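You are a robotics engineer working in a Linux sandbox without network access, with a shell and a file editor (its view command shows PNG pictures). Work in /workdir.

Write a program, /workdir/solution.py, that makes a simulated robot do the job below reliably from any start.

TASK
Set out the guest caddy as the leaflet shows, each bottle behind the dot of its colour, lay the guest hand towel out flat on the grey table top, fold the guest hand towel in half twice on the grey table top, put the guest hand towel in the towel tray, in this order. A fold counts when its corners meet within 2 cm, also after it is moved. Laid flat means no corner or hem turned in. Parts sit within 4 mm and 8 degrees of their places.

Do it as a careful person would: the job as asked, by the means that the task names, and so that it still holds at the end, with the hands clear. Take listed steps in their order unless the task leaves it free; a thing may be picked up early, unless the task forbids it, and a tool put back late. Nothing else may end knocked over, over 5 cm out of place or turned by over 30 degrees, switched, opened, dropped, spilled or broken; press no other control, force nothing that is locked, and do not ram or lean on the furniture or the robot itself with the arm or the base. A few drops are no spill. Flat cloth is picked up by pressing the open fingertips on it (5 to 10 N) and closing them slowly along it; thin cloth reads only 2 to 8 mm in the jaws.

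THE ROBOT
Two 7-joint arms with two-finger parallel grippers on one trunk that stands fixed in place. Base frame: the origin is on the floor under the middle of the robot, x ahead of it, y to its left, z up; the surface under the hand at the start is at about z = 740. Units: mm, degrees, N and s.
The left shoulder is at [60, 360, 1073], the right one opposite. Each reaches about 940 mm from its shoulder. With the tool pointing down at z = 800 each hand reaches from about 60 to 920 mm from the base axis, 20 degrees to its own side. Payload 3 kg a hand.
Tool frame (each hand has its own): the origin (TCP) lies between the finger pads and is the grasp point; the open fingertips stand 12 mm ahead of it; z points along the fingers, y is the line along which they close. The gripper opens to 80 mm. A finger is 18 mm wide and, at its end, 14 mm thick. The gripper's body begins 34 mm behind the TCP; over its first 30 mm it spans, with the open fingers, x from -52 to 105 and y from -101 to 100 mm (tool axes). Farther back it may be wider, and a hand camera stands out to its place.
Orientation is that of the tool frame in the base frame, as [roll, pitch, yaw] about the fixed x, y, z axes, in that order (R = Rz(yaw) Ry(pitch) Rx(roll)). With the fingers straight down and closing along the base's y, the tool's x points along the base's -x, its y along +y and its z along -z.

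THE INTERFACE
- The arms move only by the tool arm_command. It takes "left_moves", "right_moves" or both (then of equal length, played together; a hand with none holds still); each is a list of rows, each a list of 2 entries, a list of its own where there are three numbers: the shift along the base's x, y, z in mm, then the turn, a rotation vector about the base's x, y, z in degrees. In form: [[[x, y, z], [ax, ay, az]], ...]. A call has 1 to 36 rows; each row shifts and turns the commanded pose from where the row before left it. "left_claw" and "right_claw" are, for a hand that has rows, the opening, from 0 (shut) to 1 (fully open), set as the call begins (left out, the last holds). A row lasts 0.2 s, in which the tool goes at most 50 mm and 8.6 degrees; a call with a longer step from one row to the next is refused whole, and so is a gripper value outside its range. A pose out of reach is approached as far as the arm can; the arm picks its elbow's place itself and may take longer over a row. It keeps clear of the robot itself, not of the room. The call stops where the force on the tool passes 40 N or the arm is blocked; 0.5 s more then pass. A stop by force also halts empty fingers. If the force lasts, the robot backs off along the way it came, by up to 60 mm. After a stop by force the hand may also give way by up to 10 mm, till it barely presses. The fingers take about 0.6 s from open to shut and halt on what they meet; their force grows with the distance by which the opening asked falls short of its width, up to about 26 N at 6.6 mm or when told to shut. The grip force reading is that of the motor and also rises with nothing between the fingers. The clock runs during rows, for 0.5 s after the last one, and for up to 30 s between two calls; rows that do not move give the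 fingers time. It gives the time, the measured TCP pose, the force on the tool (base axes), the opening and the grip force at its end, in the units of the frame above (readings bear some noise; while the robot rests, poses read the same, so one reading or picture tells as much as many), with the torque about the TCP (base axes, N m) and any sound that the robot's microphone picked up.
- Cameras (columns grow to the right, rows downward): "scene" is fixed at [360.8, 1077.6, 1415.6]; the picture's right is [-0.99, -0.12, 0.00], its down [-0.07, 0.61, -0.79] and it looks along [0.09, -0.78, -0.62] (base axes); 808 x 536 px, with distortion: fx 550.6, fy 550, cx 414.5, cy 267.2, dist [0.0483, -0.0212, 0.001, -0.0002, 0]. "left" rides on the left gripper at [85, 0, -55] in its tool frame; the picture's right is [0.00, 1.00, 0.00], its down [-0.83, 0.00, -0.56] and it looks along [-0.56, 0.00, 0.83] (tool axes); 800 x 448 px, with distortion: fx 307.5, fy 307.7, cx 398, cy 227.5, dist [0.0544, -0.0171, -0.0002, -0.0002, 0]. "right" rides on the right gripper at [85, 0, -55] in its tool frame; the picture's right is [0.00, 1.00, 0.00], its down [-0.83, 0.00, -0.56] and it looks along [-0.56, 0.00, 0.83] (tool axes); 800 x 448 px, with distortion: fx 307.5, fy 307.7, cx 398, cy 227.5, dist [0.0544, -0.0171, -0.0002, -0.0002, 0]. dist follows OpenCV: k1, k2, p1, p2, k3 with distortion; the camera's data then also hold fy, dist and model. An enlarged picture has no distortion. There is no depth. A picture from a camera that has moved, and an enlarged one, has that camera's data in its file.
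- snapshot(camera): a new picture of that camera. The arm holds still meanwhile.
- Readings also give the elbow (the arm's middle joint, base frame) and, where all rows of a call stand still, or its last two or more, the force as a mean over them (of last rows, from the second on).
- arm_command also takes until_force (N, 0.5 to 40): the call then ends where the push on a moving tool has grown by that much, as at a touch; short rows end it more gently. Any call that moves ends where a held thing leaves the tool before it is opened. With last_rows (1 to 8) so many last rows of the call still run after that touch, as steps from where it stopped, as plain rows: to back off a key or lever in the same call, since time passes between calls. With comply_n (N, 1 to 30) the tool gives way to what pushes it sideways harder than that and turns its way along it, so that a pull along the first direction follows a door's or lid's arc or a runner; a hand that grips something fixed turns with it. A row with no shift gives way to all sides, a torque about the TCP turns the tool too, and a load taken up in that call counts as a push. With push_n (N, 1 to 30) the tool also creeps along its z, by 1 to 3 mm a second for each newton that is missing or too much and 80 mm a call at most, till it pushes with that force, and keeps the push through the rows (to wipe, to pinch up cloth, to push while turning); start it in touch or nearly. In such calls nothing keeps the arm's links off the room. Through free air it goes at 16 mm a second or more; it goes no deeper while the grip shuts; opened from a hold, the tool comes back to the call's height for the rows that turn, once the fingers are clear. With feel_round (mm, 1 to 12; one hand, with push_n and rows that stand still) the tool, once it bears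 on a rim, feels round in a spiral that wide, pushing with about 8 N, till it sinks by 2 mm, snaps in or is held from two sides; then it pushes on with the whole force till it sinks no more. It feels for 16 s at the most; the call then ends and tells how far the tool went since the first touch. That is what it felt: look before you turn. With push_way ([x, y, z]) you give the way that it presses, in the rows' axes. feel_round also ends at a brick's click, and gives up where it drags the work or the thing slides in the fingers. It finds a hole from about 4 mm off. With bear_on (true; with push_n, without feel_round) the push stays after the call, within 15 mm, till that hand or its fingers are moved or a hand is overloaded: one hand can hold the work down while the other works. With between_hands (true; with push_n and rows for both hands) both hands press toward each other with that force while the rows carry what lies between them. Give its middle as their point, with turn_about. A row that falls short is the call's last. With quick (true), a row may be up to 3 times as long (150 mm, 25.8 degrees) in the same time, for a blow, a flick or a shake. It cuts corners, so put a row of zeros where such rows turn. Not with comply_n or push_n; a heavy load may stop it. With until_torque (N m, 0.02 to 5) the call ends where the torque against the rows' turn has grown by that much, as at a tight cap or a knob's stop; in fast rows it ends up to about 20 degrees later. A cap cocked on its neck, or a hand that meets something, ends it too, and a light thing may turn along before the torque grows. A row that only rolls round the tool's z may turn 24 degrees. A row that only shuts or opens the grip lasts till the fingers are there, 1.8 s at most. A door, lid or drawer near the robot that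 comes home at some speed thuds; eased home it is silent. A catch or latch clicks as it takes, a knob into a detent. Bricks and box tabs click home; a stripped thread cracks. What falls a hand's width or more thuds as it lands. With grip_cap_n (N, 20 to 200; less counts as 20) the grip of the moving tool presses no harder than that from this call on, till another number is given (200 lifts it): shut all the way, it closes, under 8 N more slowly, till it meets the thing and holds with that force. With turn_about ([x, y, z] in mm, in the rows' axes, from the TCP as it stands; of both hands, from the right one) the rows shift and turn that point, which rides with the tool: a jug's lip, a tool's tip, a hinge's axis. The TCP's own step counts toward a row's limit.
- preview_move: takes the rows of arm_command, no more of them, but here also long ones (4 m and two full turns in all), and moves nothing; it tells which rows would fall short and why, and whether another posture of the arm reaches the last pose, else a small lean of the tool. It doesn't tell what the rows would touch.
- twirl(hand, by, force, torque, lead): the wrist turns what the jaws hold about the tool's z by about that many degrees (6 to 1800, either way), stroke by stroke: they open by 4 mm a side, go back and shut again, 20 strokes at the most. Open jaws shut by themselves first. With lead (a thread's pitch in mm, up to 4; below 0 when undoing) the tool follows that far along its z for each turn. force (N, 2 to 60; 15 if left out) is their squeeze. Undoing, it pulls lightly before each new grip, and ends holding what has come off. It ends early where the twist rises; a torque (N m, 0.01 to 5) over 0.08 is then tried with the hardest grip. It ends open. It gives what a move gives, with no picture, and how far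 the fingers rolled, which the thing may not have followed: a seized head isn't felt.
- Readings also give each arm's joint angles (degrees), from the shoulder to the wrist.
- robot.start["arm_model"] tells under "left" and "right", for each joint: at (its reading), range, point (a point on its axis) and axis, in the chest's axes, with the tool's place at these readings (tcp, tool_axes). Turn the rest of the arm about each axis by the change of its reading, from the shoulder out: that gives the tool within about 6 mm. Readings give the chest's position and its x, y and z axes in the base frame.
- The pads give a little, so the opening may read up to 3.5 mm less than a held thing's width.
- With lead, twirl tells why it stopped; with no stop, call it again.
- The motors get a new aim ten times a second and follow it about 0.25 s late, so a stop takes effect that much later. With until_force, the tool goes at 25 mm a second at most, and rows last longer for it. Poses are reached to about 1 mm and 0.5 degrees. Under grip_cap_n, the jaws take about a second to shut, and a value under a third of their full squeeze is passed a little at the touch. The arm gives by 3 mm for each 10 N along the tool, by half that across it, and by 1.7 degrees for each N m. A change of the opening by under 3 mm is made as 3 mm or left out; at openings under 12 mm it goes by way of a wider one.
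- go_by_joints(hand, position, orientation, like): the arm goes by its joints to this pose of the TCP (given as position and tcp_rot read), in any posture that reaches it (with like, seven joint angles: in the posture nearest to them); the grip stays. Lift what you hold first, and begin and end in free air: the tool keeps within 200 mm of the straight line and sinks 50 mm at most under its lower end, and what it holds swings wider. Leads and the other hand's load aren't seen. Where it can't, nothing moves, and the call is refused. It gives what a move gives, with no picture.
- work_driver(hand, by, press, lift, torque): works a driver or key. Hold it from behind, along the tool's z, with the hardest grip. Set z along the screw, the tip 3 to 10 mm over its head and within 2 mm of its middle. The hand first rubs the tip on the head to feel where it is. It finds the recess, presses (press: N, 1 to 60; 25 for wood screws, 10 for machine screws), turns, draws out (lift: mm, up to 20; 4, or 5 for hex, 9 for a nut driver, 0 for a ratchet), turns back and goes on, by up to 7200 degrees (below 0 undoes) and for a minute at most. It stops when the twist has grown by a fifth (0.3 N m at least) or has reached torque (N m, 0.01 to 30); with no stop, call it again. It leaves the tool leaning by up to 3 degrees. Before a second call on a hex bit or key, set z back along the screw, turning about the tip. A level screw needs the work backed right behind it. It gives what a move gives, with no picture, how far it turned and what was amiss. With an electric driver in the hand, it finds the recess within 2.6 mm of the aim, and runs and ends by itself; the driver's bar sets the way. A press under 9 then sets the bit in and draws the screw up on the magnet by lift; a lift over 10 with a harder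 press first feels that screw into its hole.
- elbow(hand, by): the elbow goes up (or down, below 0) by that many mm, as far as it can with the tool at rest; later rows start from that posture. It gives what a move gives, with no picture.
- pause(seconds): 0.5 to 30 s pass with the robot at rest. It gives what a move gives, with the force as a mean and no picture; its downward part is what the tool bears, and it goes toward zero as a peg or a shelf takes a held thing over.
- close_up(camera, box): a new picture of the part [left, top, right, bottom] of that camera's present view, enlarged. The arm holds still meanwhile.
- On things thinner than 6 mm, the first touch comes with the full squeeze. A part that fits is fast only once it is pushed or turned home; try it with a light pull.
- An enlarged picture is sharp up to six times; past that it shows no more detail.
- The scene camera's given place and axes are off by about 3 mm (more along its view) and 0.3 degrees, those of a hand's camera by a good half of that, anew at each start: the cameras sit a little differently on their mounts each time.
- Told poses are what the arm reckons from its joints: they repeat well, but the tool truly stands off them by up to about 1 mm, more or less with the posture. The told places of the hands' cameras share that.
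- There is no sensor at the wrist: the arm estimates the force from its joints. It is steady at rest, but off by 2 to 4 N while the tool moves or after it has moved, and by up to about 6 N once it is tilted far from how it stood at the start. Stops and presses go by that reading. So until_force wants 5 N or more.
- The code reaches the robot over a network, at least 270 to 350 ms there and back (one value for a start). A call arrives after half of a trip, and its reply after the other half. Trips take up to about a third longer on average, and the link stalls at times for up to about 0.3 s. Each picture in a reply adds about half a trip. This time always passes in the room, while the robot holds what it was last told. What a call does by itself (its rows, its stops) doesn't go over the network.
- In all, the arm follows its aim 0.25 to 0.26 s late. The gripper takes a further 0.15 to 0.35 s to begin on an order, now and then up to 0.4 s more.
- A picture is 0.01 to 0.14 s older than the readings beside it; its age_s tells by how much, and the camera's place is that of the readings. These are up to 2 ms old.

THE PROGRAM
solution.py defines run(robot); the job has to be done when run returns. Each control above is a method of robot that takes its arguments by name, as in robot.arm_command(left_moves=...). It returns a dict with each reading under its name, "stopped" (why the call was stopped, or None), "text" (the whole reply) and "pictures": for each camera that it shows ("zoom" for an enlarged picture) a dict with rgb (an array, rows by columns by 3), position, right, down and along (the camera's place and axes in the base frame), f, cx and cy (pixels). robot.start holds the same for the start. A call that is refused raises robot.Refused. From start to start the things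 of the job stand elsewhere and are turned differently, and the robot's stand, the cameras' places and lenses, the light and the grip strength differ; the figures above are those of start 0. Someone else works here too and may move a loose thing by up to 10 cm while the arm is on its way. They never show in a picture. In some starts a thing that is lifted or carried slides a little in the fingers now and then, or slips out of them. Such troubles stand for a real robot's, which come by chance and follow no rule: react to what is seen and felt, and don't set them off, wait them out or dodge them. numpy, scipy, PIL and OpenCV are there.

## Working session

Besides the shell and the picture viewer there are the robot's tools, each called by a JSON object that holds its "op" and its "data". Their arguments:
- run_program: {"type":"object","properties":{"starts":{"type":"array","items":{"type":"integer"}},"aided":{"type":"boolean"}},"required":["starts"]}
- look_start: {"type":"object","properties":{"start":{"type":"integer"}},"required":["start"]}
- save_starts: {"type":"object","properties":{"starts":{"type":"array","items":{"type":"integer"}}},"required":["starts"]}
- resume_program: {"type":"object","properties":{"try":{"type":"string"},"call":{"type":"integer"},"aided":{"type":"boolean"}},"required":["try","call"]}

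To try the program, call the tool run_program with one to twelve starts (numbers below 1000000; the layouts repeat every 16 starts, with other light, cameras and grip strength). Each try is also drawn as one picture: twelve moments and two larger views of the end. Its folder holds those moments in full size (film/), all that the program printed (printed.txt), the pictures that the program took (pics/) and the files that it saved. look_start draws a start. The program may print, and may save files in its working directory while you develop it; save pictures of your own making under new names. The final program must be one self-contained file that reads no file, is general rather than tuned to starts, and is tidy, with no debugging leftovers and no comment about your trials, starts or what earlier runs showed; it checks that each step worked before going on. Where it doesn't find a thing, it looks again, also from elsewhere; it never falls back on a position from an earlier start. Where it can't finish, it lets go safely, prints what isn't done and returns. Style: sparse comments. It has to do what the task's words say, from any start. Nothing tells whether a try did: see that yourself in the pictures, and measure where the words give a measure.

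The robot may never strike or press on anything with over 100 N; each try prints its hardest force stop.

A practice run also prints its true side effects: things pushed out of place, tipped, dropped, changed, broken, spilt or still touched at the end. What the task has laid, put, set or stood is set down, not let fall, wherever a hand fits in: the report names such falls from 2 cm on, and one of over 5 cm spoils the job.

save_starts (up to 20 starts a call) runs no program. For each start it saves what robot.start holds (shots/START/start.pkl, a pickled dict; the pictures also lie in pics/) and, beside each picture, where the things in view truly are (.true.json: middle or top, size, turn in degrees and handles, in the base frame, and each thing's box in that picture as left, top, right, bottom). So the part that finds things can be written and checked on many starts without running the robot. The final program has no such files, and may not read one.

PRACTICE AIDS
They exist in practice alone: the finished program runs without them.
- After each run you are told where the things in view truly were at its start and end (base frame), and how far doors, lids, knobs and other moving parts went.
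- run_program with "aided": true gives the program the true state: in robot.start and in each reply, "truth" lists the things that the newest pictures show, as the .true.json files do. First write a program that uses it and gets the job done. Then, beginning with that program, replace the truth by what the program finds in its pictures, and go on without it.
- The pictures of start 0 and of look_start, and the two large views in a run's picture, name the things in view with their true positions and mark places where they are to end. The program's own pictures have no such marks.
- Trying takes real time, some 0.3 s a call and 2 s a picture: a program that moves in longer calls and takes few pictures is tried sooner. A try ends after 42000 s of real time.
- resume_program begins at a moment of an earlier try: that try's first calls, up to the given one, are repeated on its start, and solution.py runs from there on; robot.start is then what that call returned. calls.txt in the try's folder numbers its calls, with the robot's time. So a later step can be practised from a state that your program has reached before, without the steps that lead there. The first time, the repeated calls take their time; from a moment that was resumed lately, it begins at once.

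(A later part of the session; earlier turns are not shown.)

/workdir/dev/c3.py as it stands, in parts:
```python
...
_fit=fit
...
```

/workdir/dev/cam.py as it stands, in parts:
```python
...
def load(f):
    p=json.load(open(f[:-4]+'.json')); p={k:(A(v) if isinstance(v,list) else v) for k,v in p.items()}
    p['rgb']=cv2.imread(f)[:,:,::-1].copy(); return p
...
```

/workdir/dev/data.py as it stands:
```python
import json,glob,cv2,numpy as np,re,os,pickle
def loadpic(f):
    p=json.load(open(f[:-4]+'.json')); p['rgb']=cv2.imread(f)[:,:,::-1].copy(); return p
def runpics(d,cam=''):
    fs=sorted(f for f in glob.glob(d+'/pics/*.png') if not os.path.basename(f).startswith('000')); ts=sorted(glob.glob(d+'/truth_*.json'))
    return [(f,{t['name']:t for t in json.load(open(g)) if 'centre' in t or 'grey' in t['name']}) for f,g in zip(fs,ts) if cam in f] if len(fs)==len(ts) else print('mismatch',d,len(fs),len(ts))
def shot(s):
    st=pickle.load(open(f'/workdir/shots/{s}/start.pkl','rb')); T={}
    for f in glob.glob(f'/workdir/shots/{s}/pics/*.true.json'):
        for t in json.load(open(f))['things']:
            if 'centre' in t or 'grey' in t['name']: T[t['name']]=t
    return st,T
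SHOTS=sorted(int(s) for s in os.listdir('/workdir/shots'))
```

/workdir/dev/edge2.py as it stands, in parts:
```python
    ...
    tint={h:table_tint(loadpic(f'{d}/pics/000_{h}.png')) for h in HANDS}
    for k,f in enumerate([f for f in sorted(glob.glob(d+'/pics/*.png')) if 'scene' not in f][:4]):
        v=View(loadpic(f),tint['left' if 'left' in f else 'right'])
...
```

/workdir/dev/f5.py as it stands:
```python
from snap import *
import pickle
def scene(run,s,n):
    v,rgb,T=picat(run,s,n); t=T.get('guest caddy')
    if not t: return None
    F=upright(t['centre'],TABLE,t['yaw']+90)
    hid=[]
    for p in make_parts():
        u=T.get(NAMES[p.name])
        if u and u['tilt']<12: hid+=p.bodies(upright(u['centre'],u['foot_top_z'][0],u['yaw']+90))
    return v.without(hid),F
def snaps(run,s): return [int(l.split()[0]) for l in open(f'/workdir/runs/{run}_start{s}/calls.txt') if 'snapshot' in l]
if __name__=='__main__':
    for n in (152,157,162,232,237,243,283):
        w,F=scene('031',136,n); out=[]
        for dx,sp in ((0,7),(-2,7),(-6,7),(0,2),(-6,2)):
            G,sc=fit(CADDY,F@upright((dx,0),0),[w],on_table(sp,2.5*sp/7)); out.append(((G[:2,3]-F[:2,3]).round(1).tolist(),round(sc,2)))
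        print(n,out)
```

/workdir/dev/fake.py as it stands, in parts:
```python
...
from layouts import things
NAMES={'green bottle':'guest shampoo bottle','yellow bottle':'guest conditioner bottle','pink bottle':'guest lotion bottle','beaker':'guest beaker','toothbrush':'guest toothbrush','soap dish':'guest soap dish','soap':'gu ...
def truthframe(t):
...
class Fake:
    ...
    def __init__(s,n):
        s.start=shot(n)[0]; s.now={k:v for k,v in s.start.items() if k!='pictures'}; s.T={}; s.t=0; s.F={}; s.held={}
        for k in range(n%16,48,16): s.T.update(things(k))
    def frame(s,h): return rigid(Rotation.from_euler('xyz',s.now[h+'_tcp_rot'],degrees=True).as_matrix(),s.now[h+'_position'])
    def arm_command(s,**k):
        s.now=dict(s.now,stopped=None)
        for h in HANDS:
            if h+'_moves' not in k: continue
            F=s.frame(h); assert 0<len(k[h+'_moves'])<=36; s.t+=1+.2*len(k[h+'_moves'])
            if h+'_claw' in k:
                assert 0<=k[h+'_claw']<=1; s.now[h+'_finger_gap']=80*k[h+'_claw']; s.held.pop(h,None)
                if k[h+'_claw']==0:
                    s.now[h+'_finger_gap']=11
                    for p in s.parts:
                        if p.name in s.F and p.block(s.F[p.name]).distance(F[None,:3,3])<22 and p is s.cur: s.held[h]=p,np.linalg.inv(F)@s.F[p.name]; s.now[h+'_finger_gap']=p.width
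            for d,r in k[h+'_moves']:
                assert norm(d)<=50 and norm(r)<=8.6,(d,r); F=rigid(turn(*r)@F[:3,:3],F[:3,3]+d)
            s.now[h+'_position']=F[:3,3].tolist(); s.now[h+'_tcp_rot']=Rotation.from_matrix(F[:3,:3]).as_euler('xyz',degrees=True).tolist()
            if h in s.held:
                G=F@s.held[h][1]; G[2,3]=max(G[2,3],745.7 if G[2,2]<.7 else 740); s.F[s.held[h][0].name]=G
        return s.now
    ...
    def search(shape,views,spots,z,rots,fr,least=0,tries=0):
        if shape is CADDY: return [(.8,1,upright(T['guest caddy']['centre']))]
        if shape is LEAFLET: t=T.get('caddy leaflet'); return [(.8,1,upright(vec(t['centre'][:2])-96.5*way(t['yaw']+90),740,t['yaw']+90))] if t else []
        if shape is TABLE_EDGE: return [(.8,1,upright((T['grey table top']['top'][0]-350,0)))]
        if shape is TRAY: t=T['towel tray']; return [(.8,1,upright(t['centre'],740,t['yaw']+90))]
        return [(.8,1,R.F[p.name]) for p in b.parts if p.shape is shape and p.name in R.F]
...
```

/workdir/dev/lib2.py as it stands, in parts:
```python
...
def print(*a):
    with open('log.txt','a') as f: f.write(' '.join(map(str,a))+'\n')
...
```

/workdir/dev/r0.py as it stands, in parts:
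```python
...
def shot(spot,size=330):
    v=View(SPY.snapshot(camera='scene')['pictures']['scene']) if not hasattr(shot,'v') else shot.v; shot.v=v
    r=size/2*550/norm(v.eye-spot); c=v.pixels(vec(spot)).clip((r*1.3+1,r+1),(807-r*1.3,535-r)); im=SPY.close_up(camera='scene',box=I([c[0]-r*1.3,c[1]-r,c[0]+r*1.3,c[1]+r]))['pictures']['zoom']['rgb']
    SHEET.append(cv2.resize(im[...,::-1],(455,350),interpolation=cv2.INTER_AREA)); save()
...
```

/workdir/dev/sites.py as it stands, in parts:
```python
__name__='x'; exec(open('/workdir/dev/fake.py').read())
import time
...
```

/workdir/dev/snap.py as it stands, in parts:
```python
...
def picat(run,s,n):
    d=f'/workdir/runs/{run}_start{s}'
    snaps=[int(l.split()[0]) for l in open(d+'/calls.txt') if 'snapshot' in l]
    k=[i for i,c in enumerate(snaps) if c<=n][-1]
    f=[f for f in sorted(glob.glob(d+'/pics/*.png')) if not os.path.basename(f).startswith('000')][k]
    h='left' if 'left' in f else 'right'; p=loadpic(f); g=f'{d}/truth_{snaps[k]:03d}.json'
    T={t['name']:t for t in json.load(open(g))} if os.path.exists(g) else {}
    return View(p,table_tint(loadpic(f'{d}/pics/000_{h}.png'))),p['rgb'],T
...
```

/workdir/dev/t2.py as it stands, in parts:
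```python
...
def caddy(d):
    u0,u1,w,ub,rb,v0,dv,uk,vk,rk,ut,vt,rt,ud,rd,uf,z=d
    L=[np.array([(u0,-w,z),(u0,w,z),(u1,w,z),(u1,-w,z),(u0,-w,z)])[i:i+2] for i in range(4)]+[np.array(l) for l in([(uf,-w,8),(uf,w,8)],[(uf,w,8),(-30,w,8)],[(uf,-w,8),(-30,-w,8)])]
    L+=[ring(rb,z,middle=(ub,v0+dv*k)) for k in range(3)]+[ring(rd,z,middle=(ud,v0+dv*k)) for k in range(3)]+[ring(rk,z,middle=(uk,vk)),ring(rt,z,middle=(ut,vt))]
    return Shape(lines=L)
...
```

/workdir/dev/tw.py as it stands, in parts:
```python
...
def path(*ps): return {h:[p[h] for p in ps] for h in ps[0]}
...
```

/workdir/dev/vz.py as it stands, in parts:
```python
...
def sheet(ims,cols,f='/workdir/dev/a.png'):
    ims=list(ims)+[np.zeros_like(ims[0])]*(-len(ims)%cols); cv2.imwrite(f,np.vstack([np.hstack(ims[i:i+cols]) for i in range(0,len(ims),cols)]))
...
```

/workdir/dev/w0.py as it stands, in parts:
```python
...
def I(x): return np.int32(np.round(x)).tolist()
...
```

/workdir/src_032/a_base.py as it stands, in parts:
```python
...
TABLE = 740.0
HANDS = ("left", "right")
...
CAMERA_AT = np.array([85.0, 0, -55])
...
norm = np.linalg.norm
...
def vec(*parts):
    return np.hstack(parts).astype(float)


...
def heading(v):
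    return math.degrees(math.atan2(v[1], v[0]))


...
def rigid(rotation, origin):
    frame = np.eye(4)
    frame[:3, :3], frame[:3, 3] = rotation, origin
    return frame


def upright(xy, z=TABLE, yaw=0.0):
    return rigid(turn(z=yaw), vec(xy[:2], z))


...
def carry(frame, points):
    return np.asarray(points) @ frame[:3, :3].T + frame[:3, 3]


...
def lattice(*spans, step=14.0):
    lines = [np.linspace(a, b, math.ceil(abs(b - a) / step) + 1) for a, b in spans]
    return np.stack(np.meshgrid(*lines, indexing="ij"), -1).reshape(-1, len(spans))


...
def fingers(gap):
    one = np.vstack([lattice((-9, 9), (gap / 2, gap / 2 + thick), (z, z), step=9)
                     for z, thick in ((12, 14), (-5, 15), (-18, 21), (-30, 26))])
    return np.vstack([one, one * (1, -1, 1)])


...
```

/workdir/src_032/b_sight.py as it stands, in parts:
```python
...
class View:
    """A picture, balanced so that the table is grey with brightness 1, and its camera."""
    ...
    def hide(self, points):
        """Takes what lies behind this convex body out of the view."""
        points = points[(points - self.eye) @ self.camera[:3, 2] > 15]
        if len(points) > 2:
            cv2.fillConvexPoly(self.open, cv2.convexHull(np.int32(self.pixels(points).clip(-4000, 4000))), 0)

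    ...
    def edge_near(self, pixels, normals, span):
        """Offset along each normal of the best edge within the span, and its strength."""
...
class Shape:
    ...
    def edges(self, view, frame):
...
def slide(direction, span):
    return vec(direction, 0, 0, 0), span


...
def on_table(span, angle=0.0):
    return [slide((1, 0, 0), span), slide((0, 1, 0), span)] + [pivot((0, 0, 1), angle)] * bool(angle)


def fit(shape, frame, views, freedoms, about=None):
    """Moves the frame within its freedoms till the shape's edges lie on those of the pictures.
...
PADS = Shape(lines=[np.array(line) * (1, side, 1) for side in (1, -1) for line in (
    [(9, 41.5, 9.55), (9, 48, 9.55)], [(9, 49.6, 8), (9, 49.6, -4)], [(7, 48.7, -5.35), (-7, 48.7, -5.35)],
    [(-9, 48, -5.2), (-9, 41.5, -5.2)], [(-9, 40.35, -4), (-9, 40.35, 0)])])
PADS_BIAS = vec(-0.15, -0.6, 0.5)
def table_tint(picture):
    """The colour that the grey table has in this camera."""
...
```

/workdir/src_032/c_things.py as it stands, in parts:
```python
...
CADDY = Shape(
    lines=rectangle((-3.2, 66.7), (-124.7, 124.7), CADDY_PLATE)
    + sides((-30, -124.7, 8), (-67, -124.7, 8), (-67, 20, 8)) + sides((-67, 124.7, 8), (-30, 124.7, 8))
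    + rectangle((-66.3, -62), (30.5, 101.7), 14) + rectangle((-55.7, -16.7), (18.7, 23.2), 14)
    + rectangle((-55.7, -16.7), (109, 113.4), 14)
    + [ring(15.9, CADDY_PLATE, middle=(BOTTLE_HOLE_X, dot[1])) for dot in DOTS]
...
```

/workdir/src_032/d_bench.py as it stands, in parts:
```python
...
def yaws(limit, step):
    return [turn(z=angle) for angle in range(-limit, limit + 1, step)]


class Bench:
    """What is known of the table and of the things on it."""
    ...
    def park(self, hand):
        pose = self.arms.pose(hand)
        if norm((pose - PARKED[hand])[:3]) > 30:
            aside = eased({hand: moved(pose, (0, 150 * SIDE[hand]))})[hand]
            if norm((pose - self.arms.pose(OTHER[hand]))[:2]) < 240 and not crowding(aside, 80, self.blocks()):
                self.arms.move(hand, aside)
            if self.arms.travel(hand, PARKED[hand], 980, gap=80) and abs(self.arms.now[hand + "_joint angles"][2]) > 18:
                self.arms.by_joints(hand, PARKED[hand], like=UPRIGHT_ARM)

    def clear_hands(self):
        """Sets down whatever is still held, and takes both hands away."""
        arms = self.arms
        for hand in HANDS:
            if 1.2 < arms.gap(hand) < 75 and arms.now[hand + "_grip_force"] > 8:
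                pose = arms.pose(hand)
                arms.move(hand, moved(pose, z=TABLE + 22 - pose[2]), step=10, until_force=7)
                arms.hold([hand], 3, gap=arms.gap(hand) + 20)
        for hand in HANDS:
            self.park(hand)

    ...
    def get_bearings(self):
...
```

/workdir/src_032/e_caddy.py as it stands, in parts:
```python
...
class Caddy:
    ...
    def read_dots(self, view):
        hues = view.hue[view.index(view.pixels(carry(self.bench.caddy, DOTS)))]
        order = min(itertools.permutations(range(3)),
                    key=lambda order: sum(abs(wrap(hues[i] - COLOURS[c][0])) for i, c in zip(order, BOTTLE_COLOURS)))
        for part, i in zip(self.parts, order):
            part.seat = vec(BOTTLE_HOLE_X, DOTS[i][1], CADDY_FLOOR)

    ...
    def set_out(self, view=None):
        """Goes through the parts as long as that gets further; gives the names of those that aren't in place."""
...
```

```bash
cd /workdir; tail -4 runs/032_start158/log.txt | cut -c1-200; grep -v "STOP.*force on the tool changed" runs/032_start147/log.txt | cut -c1-230
```

```text
    y=[t for t in robot.start['truth'] if t['name']=='towel tray']; y=vec(y[0]['centre'][:2]) if y else vec(0,0)
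                                                                          ~~~~^^^^^^^^^^
KeyError: 'centre'

8 14.7 plan green bottle -> [Plan(0 right [ 402. -168.  804.    0.    0.    0.] [ 627. -163.  812.    0.    0.    0.]) True]   
32 64.0 is_home green bottle . -> True [0.61] T[629.0, -162.0] z748.0 tilt0 yaw-92.0 seat[ 627.4 -161.6] 
32 64.0 put_in green bottle -> True [0.69, 0.67, 0.59, 0.66, 0.57]  cpu3
35 67.2 plan yellow bottle -> [Plan(2 right [ 490. -310.  804.   90.    0.    0.] [ 627. -206.  812.   90.    0.    0.]) True]   
60 109.0 is_home yellow bottle . -> True [0.6] T[628.0, -206.0] z748.0 tilt0 yaw-75.0 seat[ 629.2 -207.1] 
60 109.0 put_in yellow bottle -> True [0.63, 0.72, 0.63, 0.71, 0.62]  
63 113.9 plan pink bottle -> [Plan(2 right [ 487. -104.  804.   90.    0.    0.] [ 627. -251.  812.   90.    0.    0.]) True]   
88 158.0 is_home pink bottle . -> True [0.65] T[629.0, -250.0] z748.0 tilt0 yaw79.0 seat[ 629.3 -251.1] 
88 158.0 put_in pink bottle -> True [0.73, 0.68, 0.78, 0.67, 0.56]  cpu3
91 162.9 plan beaker -> [Plan(1 right [ 481. -375.  810.   45.    0.    0.] [ 621. -306.  818.   45.    0.    0.]) True]   
116 205.9 is_home beaker . -> True [0.73] T[623.0, -307.0] z748.0 tilt0 yaw180.0 seat[ 622.  -306.7] 
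116 205.9 put_in beaker -> True [0.79, 0.67, 0.38, 0.37, 0.3]  cpu4
127 209.6 plan toothbrush -> [Plan(84 right [ 342. -256.  766.   55.   -9.  -12.] [ 520. -501.  755.   60.   -8.  -13.]) False]   cpu3
139 242.9 put_in toothbrush -> True [0.77]  cpu4
144 249.5 plan toothbrush -> [Plan(15 right [ 475. -578.  755.   60.    8.   13.] [ 627. -353.  899.   90.   -0.  -75.]) True]   
173 343.0 see_brush_in_hole -> F[ 629.5 -363.   748. ][0.5 0.  2.8] [0.53] true[ 0. -1.] z748.0 tilt0 yaw3 caddy[592.0, -260.0] est[ 593.  -261.2] 
173 343.0 put_in toothbrush -> True [0.76, 0.85, 0.55, 0.33, 0.71]  
176 347.9 plan soap dish -> [Plan(54 right [ 412. -438.  761.  -90.   -0.  -10.] [ 552. -154.  769.    0.   10.    0.]) True]   
202 398.2 is_home soap dish . -> True [0.78] T[555.0, -194.0] z748.0 tilt0 yaw90.0 seat[ 551.7 -193.4] 
202 398.2 put_in soap dish -> True [0.65, 0.68, 0.47, 0.25, 0.16]  cpu3
205 402.2 plan soap -> [Plan(45 right [ 454. -241.  763.   51.    6.    8.] [ 551. -194.  778.    0.   10.    0.]) True]   
  STOP 225 435.8 stopped in row 1 (right hand): the force on the tool passed its limit at 40 N (the readings are from after the stop); the commanded pose is now the measured one
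228 438.9 is_home soap . -> False [0.82] T[554.0, -195.0] z753.0 tilt0 yaw-89.0 seat[ 552.3 -190.5] 
228 438.9 put_in soap -> True [0.83, 0.82, 0.38, 0.39, 0.29]  cpu2
240 445.1 plan soap -> [None False]   
240 445.1 put_in soap -> False   
250 452.2 plan soap -> [None False]   
250 452.2 put_in soap -> False   
250 452.2 set_out -> [soap] [0.73, 0.66, 0.66, 0.66, 0.86]  cpu65
PERTURB 0 [-0.1 -3. ]
265 480.7 see_brush_in_hole -> F[ 629.  -362.9  748. ][-0.7  0.6 -1.7] [0.55] true[1. 1.] z748.0 tilt2 yaw0 caddy[591.0, -260.0] est[ 592.2 -260.8] 
PERTURB 0 [3.7 3.3]
281 504.7 see_brush_in_hole -> F[ 628.  -364.   748.1][-5.1  5.1 -1.6] [0.61] true[7. 6.] z747.0 tilt8 yaw0 caddy[591.0, -260.0] est[ 592.2 -261. ] 
    gripped True 11.0 [13, 12, 155, 89, -5, -5] true[8. 6.] z747.0 tilt8 yaw-1 caddy[591.0, -260.0] est[ 592.2 -261. ]
    placed [-1, 0, 156, 90, 0, 0] [-1, 1, 1] true[0. 0.] z748.0 tilt1 yaw0 caddy[591.0, -260.0] est[ 592.2 -261. ]
300 532.0 see_brush_in_hole -> F[ 629.8 -363.1  748. ][-1.6  0.2 -0.5] [0.62] true[1. 2.] z748.0 tilt2 yaw0 caddy[591.0, -260.0] est[ 592.5 -261. ] 
PERTURB 20 [-2.9 -0.8]
317 557.7 see_brush_in_hole -> F[ 631.2 -363.1  748.1][-4.1 -4.9 19.5] [0.29] true[-8.  3.] z747.0 tilt7 yaw18 caddy[591.0, -260.0] est[ 592.6 -260.8] 
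    gripped True 11.0 [-15, 6, 155, 109, 6, -2] true[-8.  3.] z747.0 tilt7 yaw19 caddy[591.0, -260.0] est[ 592.6 -260.8]
    placed [0, 0, 156, 90, 0, 0] [0, 1, 0] true[2. 0.] z748.0 tilt1 yaw0 caddy[591.0, -260.0] est[ 592.6 -260.8]
334 582.0 see_brush_in_hole -> F[ 629.4 -363.7  748. ][-3.4  1.3 -0.6] [0.6] true[3. 4.] z747.0 tilt4 yaw1 caddy[591.0, -260.0] est[ 592.4 -261.2] 
    gripped True 11.0 [4, 9, 156, 89, -1, -3] true[4. 4.] z747.0 tilt4 yaw-1 caddy[591.0, -260.0] est[ 592.4 -261.2]
    placed [1, 0, 156, 90, 0, 0] [0, 1, -1] true[ 2. -1.] z748.0 tilt1 yaw0 caddy[591.0, -260.0] est[ 592.4 -261.2]
353 607.8 see_brush_in_hole -> F[ 630.  -362.6  748. ][0.6 0.1 1.5] [0.57] true[ 2. -1.] z748.0 tilt0 yaw0 caddy[591.0, -260.0] est[ 592.7 -261. ] 
PERTURB 180 [ 4.9 -0.7]
367 637.0 see_brush_in_hole -> F[ 628.4 -361.6  748.1][ -4.1  -6.4 176. ] [0.37] true[  8. -12.] z747.0 tilt7 yaw-179 caddy[591.0, -260.0] est[ 592.5 -260.9] 
    gripped True 11.4 [15, -11, 155, 85, -6, 5] true[  8. -12.] z747.0 tilt7 yaw-180 caddy[592.0, -260.0] est[ 592.5 -260.9]
    placed [0, 0, 156, -90, 0, 0] [-1, 1, 0] true[ 1. -3.] z748.0 tilt1 yaw1 caddy[592.0, -260.0] est[ 592.5 -260.9]
386 671.9 see_brush_in_hole -> F[ 630.5 -363.8  748. ][-3.7 -1.3 -0.2] [0.5] true[-1.  4.] z747.0 tilt4 yaw0 caddy[592.0, -260.0] est[ 592.7 -261.2] 
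    gripped True 11.0 [-3, 9, 156, 90, 1, -4] true[0. 4.] z747.0 tilt4 yaw-1 caddy[592.0, -260.0] est[ 592.7 -261.2]
    placed [0, 0, 156, 90, 0, 0] [-1, 0, -1] true[1. 0.] z748.0 tilt0 yaw0 caddy[592.0, -260.0] est[ 592.7 -261.2]
404 696.9 see_brush_in_hole -> F[ 630.3 -362.8  748. ][-0.2 -0.1  0.5] [0.58] true[1. 0.] z748.0 tilt0 yaw1 caddy[592.0, -260.0] est[ 592.9 -261.1] 
```

```bash
cd /workdir/dev; sed -n '206,229p' ../runs/032_start147/calls.txt | tr '\n' ';'; cat > g9.py <<'E'
from f5 import *
ims=[]
for n in [n for n in snaps('032',147) if 176<n<230]:
    v,rgb,T=picat('032',147,n); r=scene('032',147,n)
    if not r: continue
    w,F=r; out=[]
    for sp,an in ((7,2.5),(2,.7)):
        G,sc=fit(CADDY,F,[w],on_table(sp,an)); out.append(((G[:2,3]-F[:2,3]).round(1).tolist(),round(heading(G[:,0]),1),round(sc,2)))
        if sp==7:
            im=rgb.copy()
            for p in CADDY.edges(w,G)[1]: cv2.circle(im,tuple(I(p)),1,(255,0,0),-1)
            ims.append(im)
    print(n,out,I(v.eye),T['guest soap']['centre'] if 'guest soap' in T else '')
sheet(ims[-6:],2)
E
python g9.py
```

```text
206 406.9 s arm_command;207 407.3 s snapshot;208 409.1 s arm_command;209 411.7 s arm_command;210 413.0 s arm_command;211 415.3 s arm_command;212 416.7 s arm_command;213 419.5 s arm_command;214 419.9 s snapshot;215 422.3 s arm_command;216 423.6 s arm_command;217 424.9 s arm_command;218 426.1 s arm_command;219 426.5 s snapshot;220 428.8 s arm_command;221 430.1 s arm_command;222 431.3 s arm_command;223 432.6 s arm_command;224 434.5 s arm_command;225 435.8 s arm_command;226 437.6 s arm_command;227 438.9 s arm_command;228 439.3 s snapshot;229 442.4 s arm_command;178 [([-0.8, 1.2], -0.0, 0.63), ([-0.6, 1.1], -0.1, 0.64)] [415, -346, 872] [457.0, -239.0, 751.0]
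187 [([-1.3, -1.1], 0.0, 0.54), ([-1.3, -1.1], 0.0, 0.53)] [460, -155, 837] [457.0, -239.0, 751.0]
192 [([-1.1, -0.9], -0.1, 0.49), ([-1.1, -0.9], -0.1, 0.49)] [460, -153, 832] [457.0, -239.0, 751.0]
202 [([-1.0, -0.2], 0.3, 0.54), ([-1.0, -0.2], 0.2, 0.54)] [459, -153, 891] [457.0, -239.0, 751.0]
204 [([0.5, -0.9], 0.2, 0.58), ([0.5, -0.9], 0.2, 0.58)] [458, -260, 1190] [457.0, -239.0, 751.0]
207 [([-0.2, -1.1], 0.2, 0.55), ([-0.1, -0.9], 0.2, 0.53)] [396, -313, 874] [457.0, -239.0, 751.0]
214 [([-0.8, -0.7], 0.3, 0.49), ([-0.8, -0.7], 0.3, 0.5)] [459, -195, 849] [556.0, -195.0, 797.0]
219 [([-0.6, -0.5], 0.3, 0.52), ([-0.6, -0.5], 0.3, 0.52)] [459, -195, 843] [555.0, -196.0, 791.0]
228 [([-0.2, -0.3], -0.1, 0.49), ([-0.4, -0.3], 0.1, 0.47)] [458, -196, 898] [554.0, -195.0, 764.0]
```

View /workdir/dev/a.png

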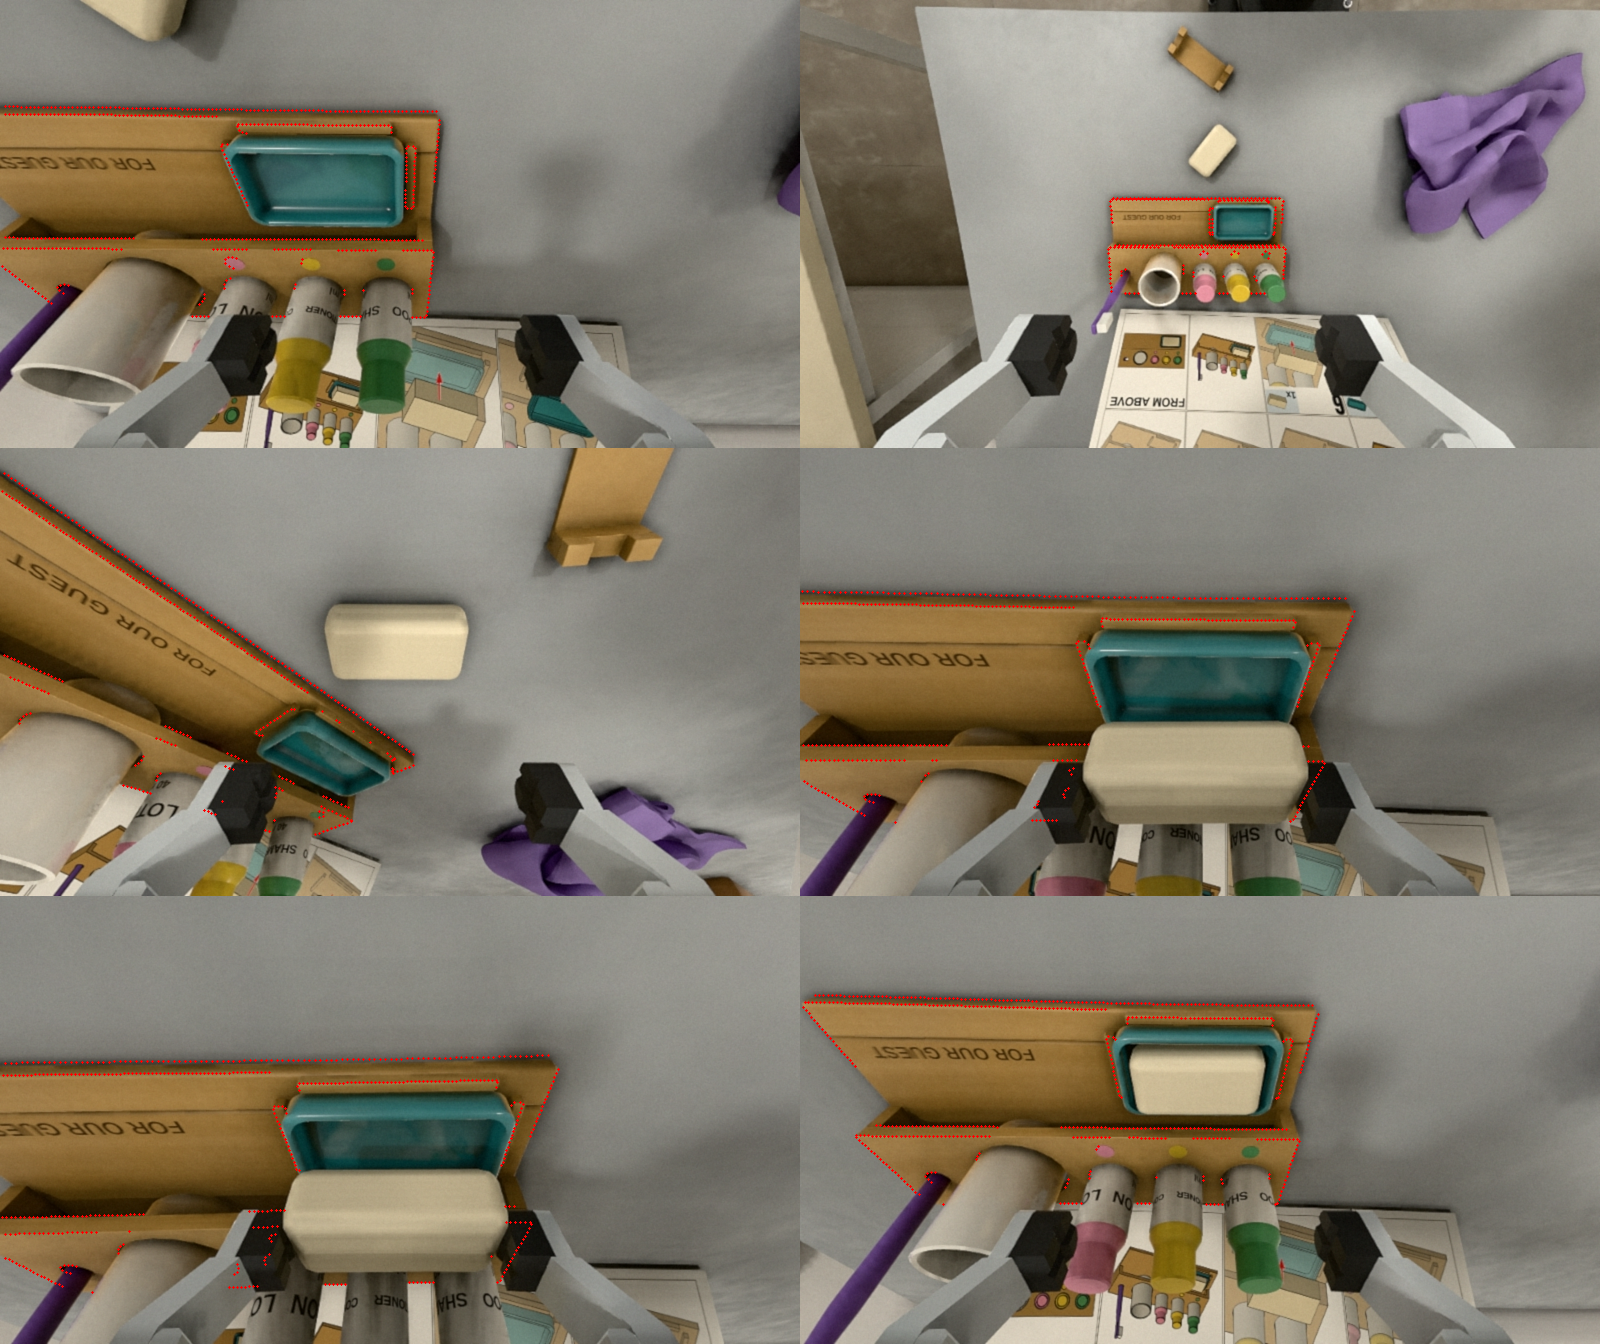

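```bash
cd /workdir/dev; cat > g10.py <<'E'
from f5 import *
def shift_of(run,s,h='right'):
    d=f'/workdir/runs/{run}_start{s}'; p=loadpic(f'{d}/pics/000_{h}.png'); v=View(p,table_tint(p))
    R=np.column_stack([(0,1,0),(-.829,0,-.559),(-.559,0,.829)]); tool=v.camera@np.linalg.inv(rigid(R,CAMERA_AT))
    seen,score=fit(PADS,tool,[v],[slide(*f) for f in zip(v.camera[:3,:3].T,(7,7,12))])
    return (tool-seen)[:3,3]@v.camera[:3,:3]+PADS_BIAS,score
if __name__=='__main__':
  sh,sc=shift_of('032',147); print(sh.round(1).tolist(),sc)
  for n in [n for n in snaps('032',147) if 176<n<230]:
    r=scene('032',147,n)
    if not r: continue
    w,F=r; out=[]; w.camera=w.camera.copy(); w.camera[:3,3]=carry(w.camera,sh)
    for d0,sp,an in (((0,0),7,2.5),((1,-1),7,2.5),((-3,0),7,2.5),((-3,3),7,2.5),((0,0),2,.7)):
        G,sc=fit(CADDY,F@upright(d0,0),[w],on_table(sp,an)); out.append(((G[:2,3]-F[:2,3]).round(1).tolist(),round(heading(G[:,0]),1),round(sc,2)))
    print(n,out)
E
python g10.py
```

```text
[0.7, -0.2, 1.2] 0.9041113147164778
178 [([-1.0, 0.8], -0.0, 0.63), ([-1.0, 0.7], -0.1, 0.63), ([-1.1, 0.8], -0.0, 0.64), ([-1.1, 0.8], 0.0, 0.64), ([-0.8, 0.7], -0.1, 0.62)]
187 [([-1.3, -0.4], 0.0, 0.49), ([-1.3, 0.1], 0.0, 0.5), ([-1.3, -0.4], 0.0, 0.49), ([-1.3, -0.1], 0.0, 0.5), ([-1.3, 0.1], 0.0, 0.5)]
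192 [([-1.3, -0.3], -0.1, 0.49), ([-1.3, -0.3], -0.1, 0.49), ([-1.3, -0.3], -0.1, 0.49), ([-1.3, -0.3], -0.1, 0.49), ([-1.3, -0.3], -0.1, 0.49)]
202 [([-1.2, 0.1], 0.2, 0.5), ([-1.2, 0.1], 0.2, 0.49), ([-1.2, 0.1], 0.1, 0.5), ([-1.3, 0.4], 0.1, 0.53), ([-1.2, 0.1], 0.1, 0.5)]
204 [([0.3, -0.3], 0.3, 0.57), ([0.3, -0.3], 0.3, 0.57), ([0.3, -0.3], 0.3, 0.57), ([0.3, -0.3], 0.3, 0.57), ([0.3, -0.2], 0.3, 0.57)]
207 [([-1.3, -1.0], 0.3, 0.62), ([-1.3, -1.1], 0.3, 0.62), ([-1.3, -1.1], 0.3, 0.62), ([-1.3, -1.1], 0.3, 0.61), ([-1.3, -1.0], 0.3, 0.61)]
214 [([-0.8, -0.8], 0.2, 0.42), ([-0.8, -0.8], 0.2, 0.43), ([-0.9, -0.8], 0.2, 0.42), ([-0.2, 3.0], -0.4, 0.43), ([-0.8, -0.8], 0.2, 0.43)]
219 [([-0.6, -0.4], 0.2, 0.43), ([-0.6, -0.4], 0.2, 0.43), ([-0.6, -0.4], 0.2, 0.43), ([-0.6, -0.4], 0.2, 0.43), ([-0.1, -0.8], -0.4, 0.41)]
228 [([-0.5, -0.3], 0.2, 0.43), ([-0.5, -0.3], 0.2, 0.43), ([-0.5, -0.3], 0.3, 0.43), ([-0.5, -0.3], 0.3, 0.44), ([-0.5, -0.3], 0.2, 0.43)]
```

```bash
cd /workdir/dev; cat > g11.py <<'E'
from g10 import *
R=np.column_stack([(0,1,0),(-.829,0,-.559),(-.559,0,.829)])
sh,sc=shift_of('032',147); ims=[]
for n,gap in ((187,4),(192,4),(202,80),(214,66),(219,66),(228,80)):
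    w,F=scene('032',147,n); tool=w.camera@np.linalg.inv(rigid(R,CAMERA_AT)); w.camera=w.camera.copy(); w.camera[:3,3]=carry(w.camera,sh)
    for f in np.split(fingers(gap),2): w.hide(carry(tool,f))
    G,sc=fit(CADDY,F@upright((1,-1),0),[w],on_table(7,2.5)); d=lambda G:((G[:2,3]-F[:2,3]).round(1).tolist(),round(heading(G[:,0]),1))
    print(n,d(G),round(sc,2),[(d(f[2]),round(f[0],2)) for f in search(CADDY,[w],lattice((250,850),(-900,300),step=8),TABLE,yaws(40,5),on_table(10,4),least=.15)])
    v,rgb,T=picat('032',147,n); im=rgb.copy(); im[w.open==0]//=2
    P,px,nm,_=CADDY.edges(w,G); off,st=w.edge_near(px,nm,1.5)
    for p,o,t in zip(px,off,st): cv2.circle(im,tuple(I(p)),1,(0,255,0) if t>.4 and abs(o)<1 else (255,0,0),-1)
    ims.append(im)
sheet([ims[2],ims[3],ims[4],ims[5]],2)
E
python g11.py
```

```text
187 ([-1.3, 0.1], 0.0) 0.54 [(([0.4, 89.6], -0.2), 0.23), (([-7.5, 104.1], 3.8), 0.16), (([-9.9, 104.8], 16.1), 0.14)]
192 ([-1.3, -0.3], -0.1) 0.53 [(([-2.7, 89.3], 13.8), 0.15), (([-45.0, 44.6], 34.3), 0.1), (([-49.7, 92.5], 18.2), 0.1)]
202 ([-1.2, 0.1], 0.2) 0.49 [(([-1.3, 15.1], 0.2), 0.39), (([-1.2, 56.0], 0.3), 0.3), (([-8.3, 17.0], 5.0), 0.19)]
214 ([-0.2, -1.3], -0.4) 0.44 [(([-0.2, 3.0], -0.4), 0.46), (([-0.9, 24.7], 0.2), 0.35), (([-13.0, 11.3], -0.1), 0.28)]
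219 ([-0.6, -0.4], 0.2) 0.47 [(([-0.7, 13.6], 0.2), 0.41), (([0.2, 38.9], -0.4), 0.27), (([-0.7, 4.5], 5.0), 0.22)]
228 ([-0.5, -0.3], 0.2) 0.43 [(([-0.5, -0.3], 0.3), 0.43), (([-0.6, 12.9], 0.3), 0.36), (([-16.4, 2.3], -3.4), 0.16)]
```

View /workdir/dev/a.png

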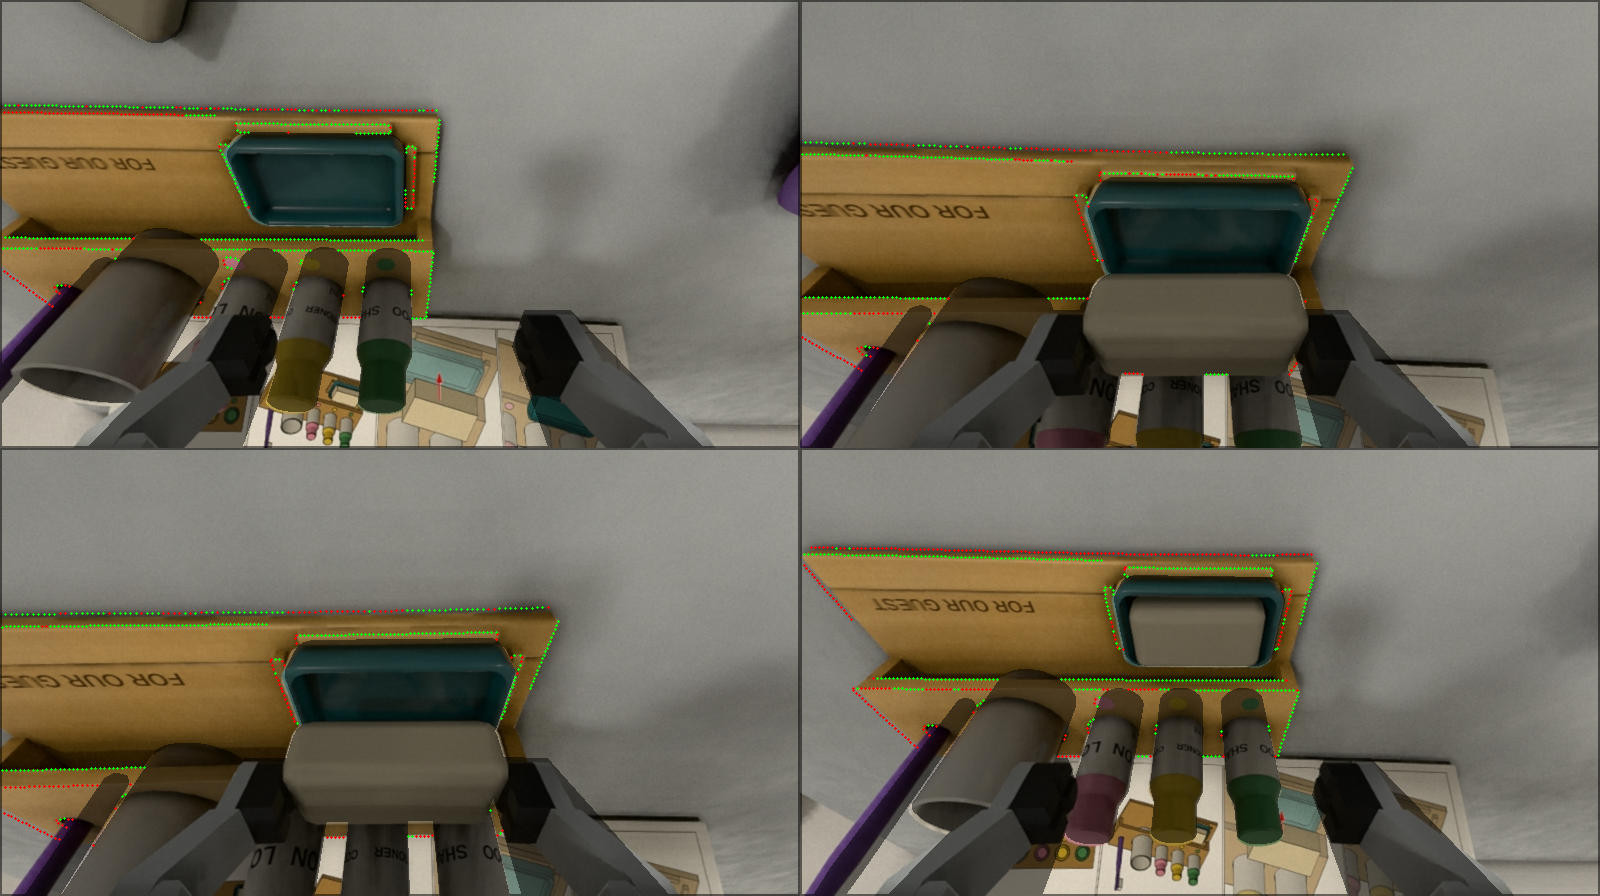

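```bash
cd /workdir/dev; cat > replay.py <<'E'
# shadow replay: kinematic arms, recorded pictures
import sys
RUN,ST=sys.argv[1],int(sys.argv[2])
exec(open('/workdir/dev/fake.py').read().split("if __name__")[0])
np.set_printoptions(suppress=True,precision=1,linewidth=200)
D=f'/workdir/runs/{RUN}_start{ST}'; RC=np.column_stack([(0,1,0),(-.829,0,-.559),(-.559,0,.829)])
SN=[int(l.split()[0]) for l in open(D+'/calls.txt') if 'snapshot' in l]
PICS=[f for f in sorted(glob.glob(D+'/pics/*.png')) if not os.path.basename(f).startswith('000')]
class Shadow(Fake):
    def __init__(s):
        s.now={}; s.t=0; s.F={}; s.held={}; s.k=0; s.n=0; s.cur=None; pics={}
        for h in HANDS: pics[h]=s.put(h,f'{D}/pics/000_{h}.png'); s.now[h+'_finger_gap']=80; s.now[h+'_joint angles']=[0]*7; s.now[h+'_grip_force']=0
        s.start=dict(s.now,pictures=pics)
    def put(s,h,f):
        p=loadpic(f); T=rigid(np.column_stack([p[k] for k in ('right','down','along')]),p['position'])@np.linalg.inv(rigid(RC,CAMERA_AT))
        s.now[h+'_position']=T[:3,3].tolist(); s.now[h+'_tcp_rot']=Rotation.from_matrix(T[:3,:3]).as_euler('xyz',degrees=True).tolist(); return p
    def arm_command(s,**k):
        r=Fake.arm_command(s,**k)
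        for h in HANDS:
            if k.get(h+'_claw')==0 and s.cur: r[h+'_finger_gap']=s.cur.width
        return r
    def snapshot(s,camera):
        f=PICS[s.k]; s.n=SN[s.k]; s.k+=1; assert camera in f,(camera,f); old=vec(s.now[camera+'_position']); p=s.put(camera,f)
        if norm(old-s.now[camera+'_position'])>15: print('   diverged',s.n,old,s.now[camera+'_position'])
        g=f'{D}/truth_{s.n:03d}.json'; s.truth={t['name']:t for t in json.load(open(g)) if 'centre' in t} if os.path.exists(g) else {}
        return {'pictures':{camera:p}}
R=Shadow(); b=Bench(R); R.parts=b.parts; c=Caddy(b)
_pi=Caddy.put_in
def put_in(s,p): R.cur=p; return _pi(s,p)
Caddy.put_in=put_in
_sc=Bench.spot_caddy; SC=[]; _fit=fit
def fit(*a): r=_fit(*a); SC.append(round(r[1],2)); return r
def spot_caddy(s,*a,**k):
    SC.clear(); r=_sc(s,*a,**k); t=getattr(R,'truth',{}).get('guest caddy')
    if t: print(R.n,'caddy',r,s.caddy[:2,3]-t['centre'][:2],round(heading(s.caddy[:,0]),1),SC)
    return r
Bench.spot_caddy=spot_caddy
if __name__=='__main__':
    v=b.get_bearings(); c.read_dots(v); print(b.eyes.shift); print(c.set_out(v))
E
timeout 500 python replay.py 032 147 2>&1 | tail -42 | cut -c1-150
```

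```text
   diverged 4 [ 549.7 -300.  1108.1] [402.62838449088844, -109.96169075002851, 1108.0592678764697]
4 caddy True [-0.2 -0.8] 0.0 [0.64, 0.64, 0.42]
   diverged 6 [ 401.5 -110.8 1108.1] [520.6518834235918, -258.34822060532827, 1109.6073548446468]
Traceback (most recent call last):
  File "/workdir/dev/replay.py", line 39, in <module>
    v=b.get_bearings(); c.read_dots(v); print(b.eyes.shift); print(c.set_out(v))
  File "/workdir/src/d_bench.py", line 120, in get_bearings
    if not any(self.spot_edge(view) for view in itertools.chain(self.eyes.first.values(), views)):
           ~~~^^^^^^^^^^^^^^^^^^^^^^^^^^^^^^^^^^^^^^^^^^^^^^^^^^^^^^^^^^^^^^^^^^^^^^^^^^^^^^^^^^^
  File "/workdir/src/d_bench.py", line 120, in <genexpr>
    if not any(self.spot_edge(view) for view in itertools.chain(self.eyes.first.values(), views)):
                                                ~~~~~~~~~~~~~~~^^^^^^^^^^^^^^^^^^^^^^^^^^^^^^^^^
  File "/workdir/src/d_bench.py", line 119, in <genexpr>
    views = (self.look_at(self.caddy[:2, 3] - (back, -150)) for back in (220, 320, 420))
             ~~~~~~~~~~~~^^^^^^^^^^^^^^^^^^^^^^^^^^^^^^^^^^
  File "/workdir/src/d_bench.py", line 52, in look_at
    return self.eyes.look(hand)
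           ~~~~~~~~~~~~~~^^^^^^
  File "/workdir/src/b_sight.py", line 313, in look
    return self.view(hand, self.arms.robot.snapshot(camera=hand)["pictures"][hand])
                           ~~~~~~~~~~~~~~~~~~~~~~~~^^^^^^^^^^^^^
  File "/workdir/dev/replay.py", line 23, in snapshot
    f=PICS[s.k]; s.n=SN[s.k]; s.k+=1; assert camera in f,(camera,f); old=vec(s.now[camera+'_position']); p=s.put(camera,f)
                                             ^^^^^^^^^^^
AssertionError: ('right', '/workdir/runs/032_start147/pics/009_left.png')
```

{"op": "save_starts", "data": {"starts": [147]}}

```text
shots/147: start.pkl, pics/000_scene.true.json, pics/000_right.true.json, pics/000_left.true.json
```

```bash
cd /workdir/dev; cat data.py | head -20; ls ../shots | tr '\n' ' '; cat ../runs/032_start147/pics/000_right.json
```

```text
import json,glob,cv2,numpy as np,re,os,pickle
def loadpic(f):
    p=json.load(open(f[:-4]+'.json')); p['rgb']=cv2.imread(f)[:,:,::-1].copy(); return p
def runpics(d,cam=''):
    fs=sorted(f for f in glob.glob(d+'/pics/*.png') if not os.path.basename(f).startswith('000')); ts=sorted(glob.glob(d+'/truth_*.json'))
    return [(f,{t['name']:t for t in json.load(open(g)) if 'centre' in t or 'grey' in t['name']}) for f,g in zip(fs,ts) if cam in f] if len(fs)==len(ts) else print('mismatch',d,len(fs),len(ts))
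def shot(s):
    st=pickle.load(open(f'/workdir/shots/{s}/start.pkl','rb')); T={}
    for f in glob.glob(f'/workdir/shots/{s}/pics/*.true.json'):
        for t in json.load(open(f))['things']:
            if 'centre' in t or 'grey' in t['name']: T[t['name']]=t
    return st,T
SHOTS=sorted(int(s) for s in os.listdir('/workdir/shots'))
0 1 10 11 12 13 14 147 15 16 17 18 19 2 20 21 22 23 24 25 26 27 28 29 3 30 31 32 33 34 35 36 37 38 39 4 40 41 42 43 44 45 46 47 5 54 57 59 6 7 70 73 75 8 9 {"position": [569.2, -223.0, 1074.0], "right": [-0.0001, 1.0, -0.0001], "down": [0.8278, 0.0002, 0.5611], "along": [0.5611, -0.0001, -0.8278], "f": 307.5, "cx": 398.0, "cy": 227.5, "fy": 307.7, "dist": [0.0544, -0.0171, -0.0002, -0.0002, 0], "model": "radial", "age_s": 0.034}
```

```bash
cd /workdir/dev; python - <<'E'
s=open('replay.py').read()
s=s.replace("""        for h in HANDS: pics[h]=s.put(h,f'{D}/pics/000_{h}.png'); s.now[h+'_finger_gap']=80; s.now[h+'_joint angles']=[0]*7; s.now[h+'_grip_force']=0
        s.start=dict(s.now,pictures=pics)
""","""        s.start=shot(ST)[0]; s.now={k:v for k,v in s.start.items() if k!='pictures'}
        s.mount={h:np.linalg.inv(s.frame(h))@View(s.start['pictures'][h]).camera for h in HANDS}; print(s.mount['right'])
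""").replace("np.linalg.inv(rigid(RC,CAMERA_AT))","np.linalg.inv(s.mount[h])")
open('replay.py','w').write(s)
E
timeout 500 python replay.py 032 147 2>&1 | tail -52 | cut -c1-150
```

```text
[[  0.   -0.8  -0.6  84.2]
 [  1.    0.   -0.   -0.1]
 [  0.   -0.6   0.8 -55.7]
 [  0.    0.    0.    1. ]]
6 caddy True [-1.  -0.6] 0.1 [0.73]
{'left': array([ 2.5, -1.5, -2.7]), 'right': array([ 0.8, -1.5,  1.4])}
7 caddy True [-1.  -0.6] 0.1 [0.73]
19 caddy True [-1.5  0.3] -0.1 [0.59]
24 caddy True [-1.4  0.5] -0.1 [0.57]
32 caddy True [-1.1  0.4] -0.0 [0.63]
34 caddy True [-1.2 -0.4] 0.0 [0.69]
46 caddy True [ 1.2 -1.4] 0.1 [0.63]
51 caddy True [ 1.1 -1.6] 0.1 [0.62]
60 caddy True [ 0.8 -1.2] 0.1 [0.72]
62 caddy True [-1.5 -0.6] -0.0 [0.67]
74 caddy True [ 0.8 -1.3] 0.0 [0.78]
79 caddy True [ 0.9 -1.4] 0.2 [0.56]
88 caddy True [ 0.8 -1.2] 0.1 [0.65]
90 caddy True [-1.3 -0.5] 0.1 [0.65]
102 caddy True [-0.2 -1.1] 0.0 [0.38, 0.37, 0.29, 0.21]
107 caddy True [-0.4 -1.1] -0.0 [0.39, 0.39, 0.24, 0.16]
116 caddy True [-0.4 -0.8] 0.0 [0.5]
118 caddy True [-1.2 -0.3] -0.0 [0.63]
141 caddy True [-1.1 -0.4] -0.0 [0.66]
173 caddy True [ 1.  -1.2] -0.0 [0.71]
175 caddy True [-1.3 -0.6] 0.0 [0.63]
187 caddy True [-2.8  0.3] 0.1 [0.47, 0.25, 0.15, 0.14]
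192 caddy True [-2.8 -0.4] -0.0 [0.44, 0.21, 0.21, 0.12]
202 caddy True [-2.9  0.1] 0.2 [0.42, 0.28, 0.27, 0.2]
204 caddy True [-1.1 -0.2] 0.3 [0.56]
214 caddy True [-2. -2.] -0.6 [0.38, 0.39, 0.29, 0.16]
219 caddy True [-1.7 -1.4] -0.4 [0.42, 0.28, 0.16, 0.25]
228 caddy True [-2.3 -0.7] 0.1 [0.39, 0.35, 0.31, 0.15]
   diverged 230 [ 521.9 -260.7 1058.3] [518.4081204028537, -256.5702785273513, 1108.7701093325609]
230 caddy True [-1.3 -0.5] 0.1 [0.63]
   diverged 232 [ 626.5 -362.4  974. ] [558.5497978322276, -450.1735068805686, 1108.3024348419042]
232 caddy True [-1.  -0.1] 0.1 [0.66]
[]
```

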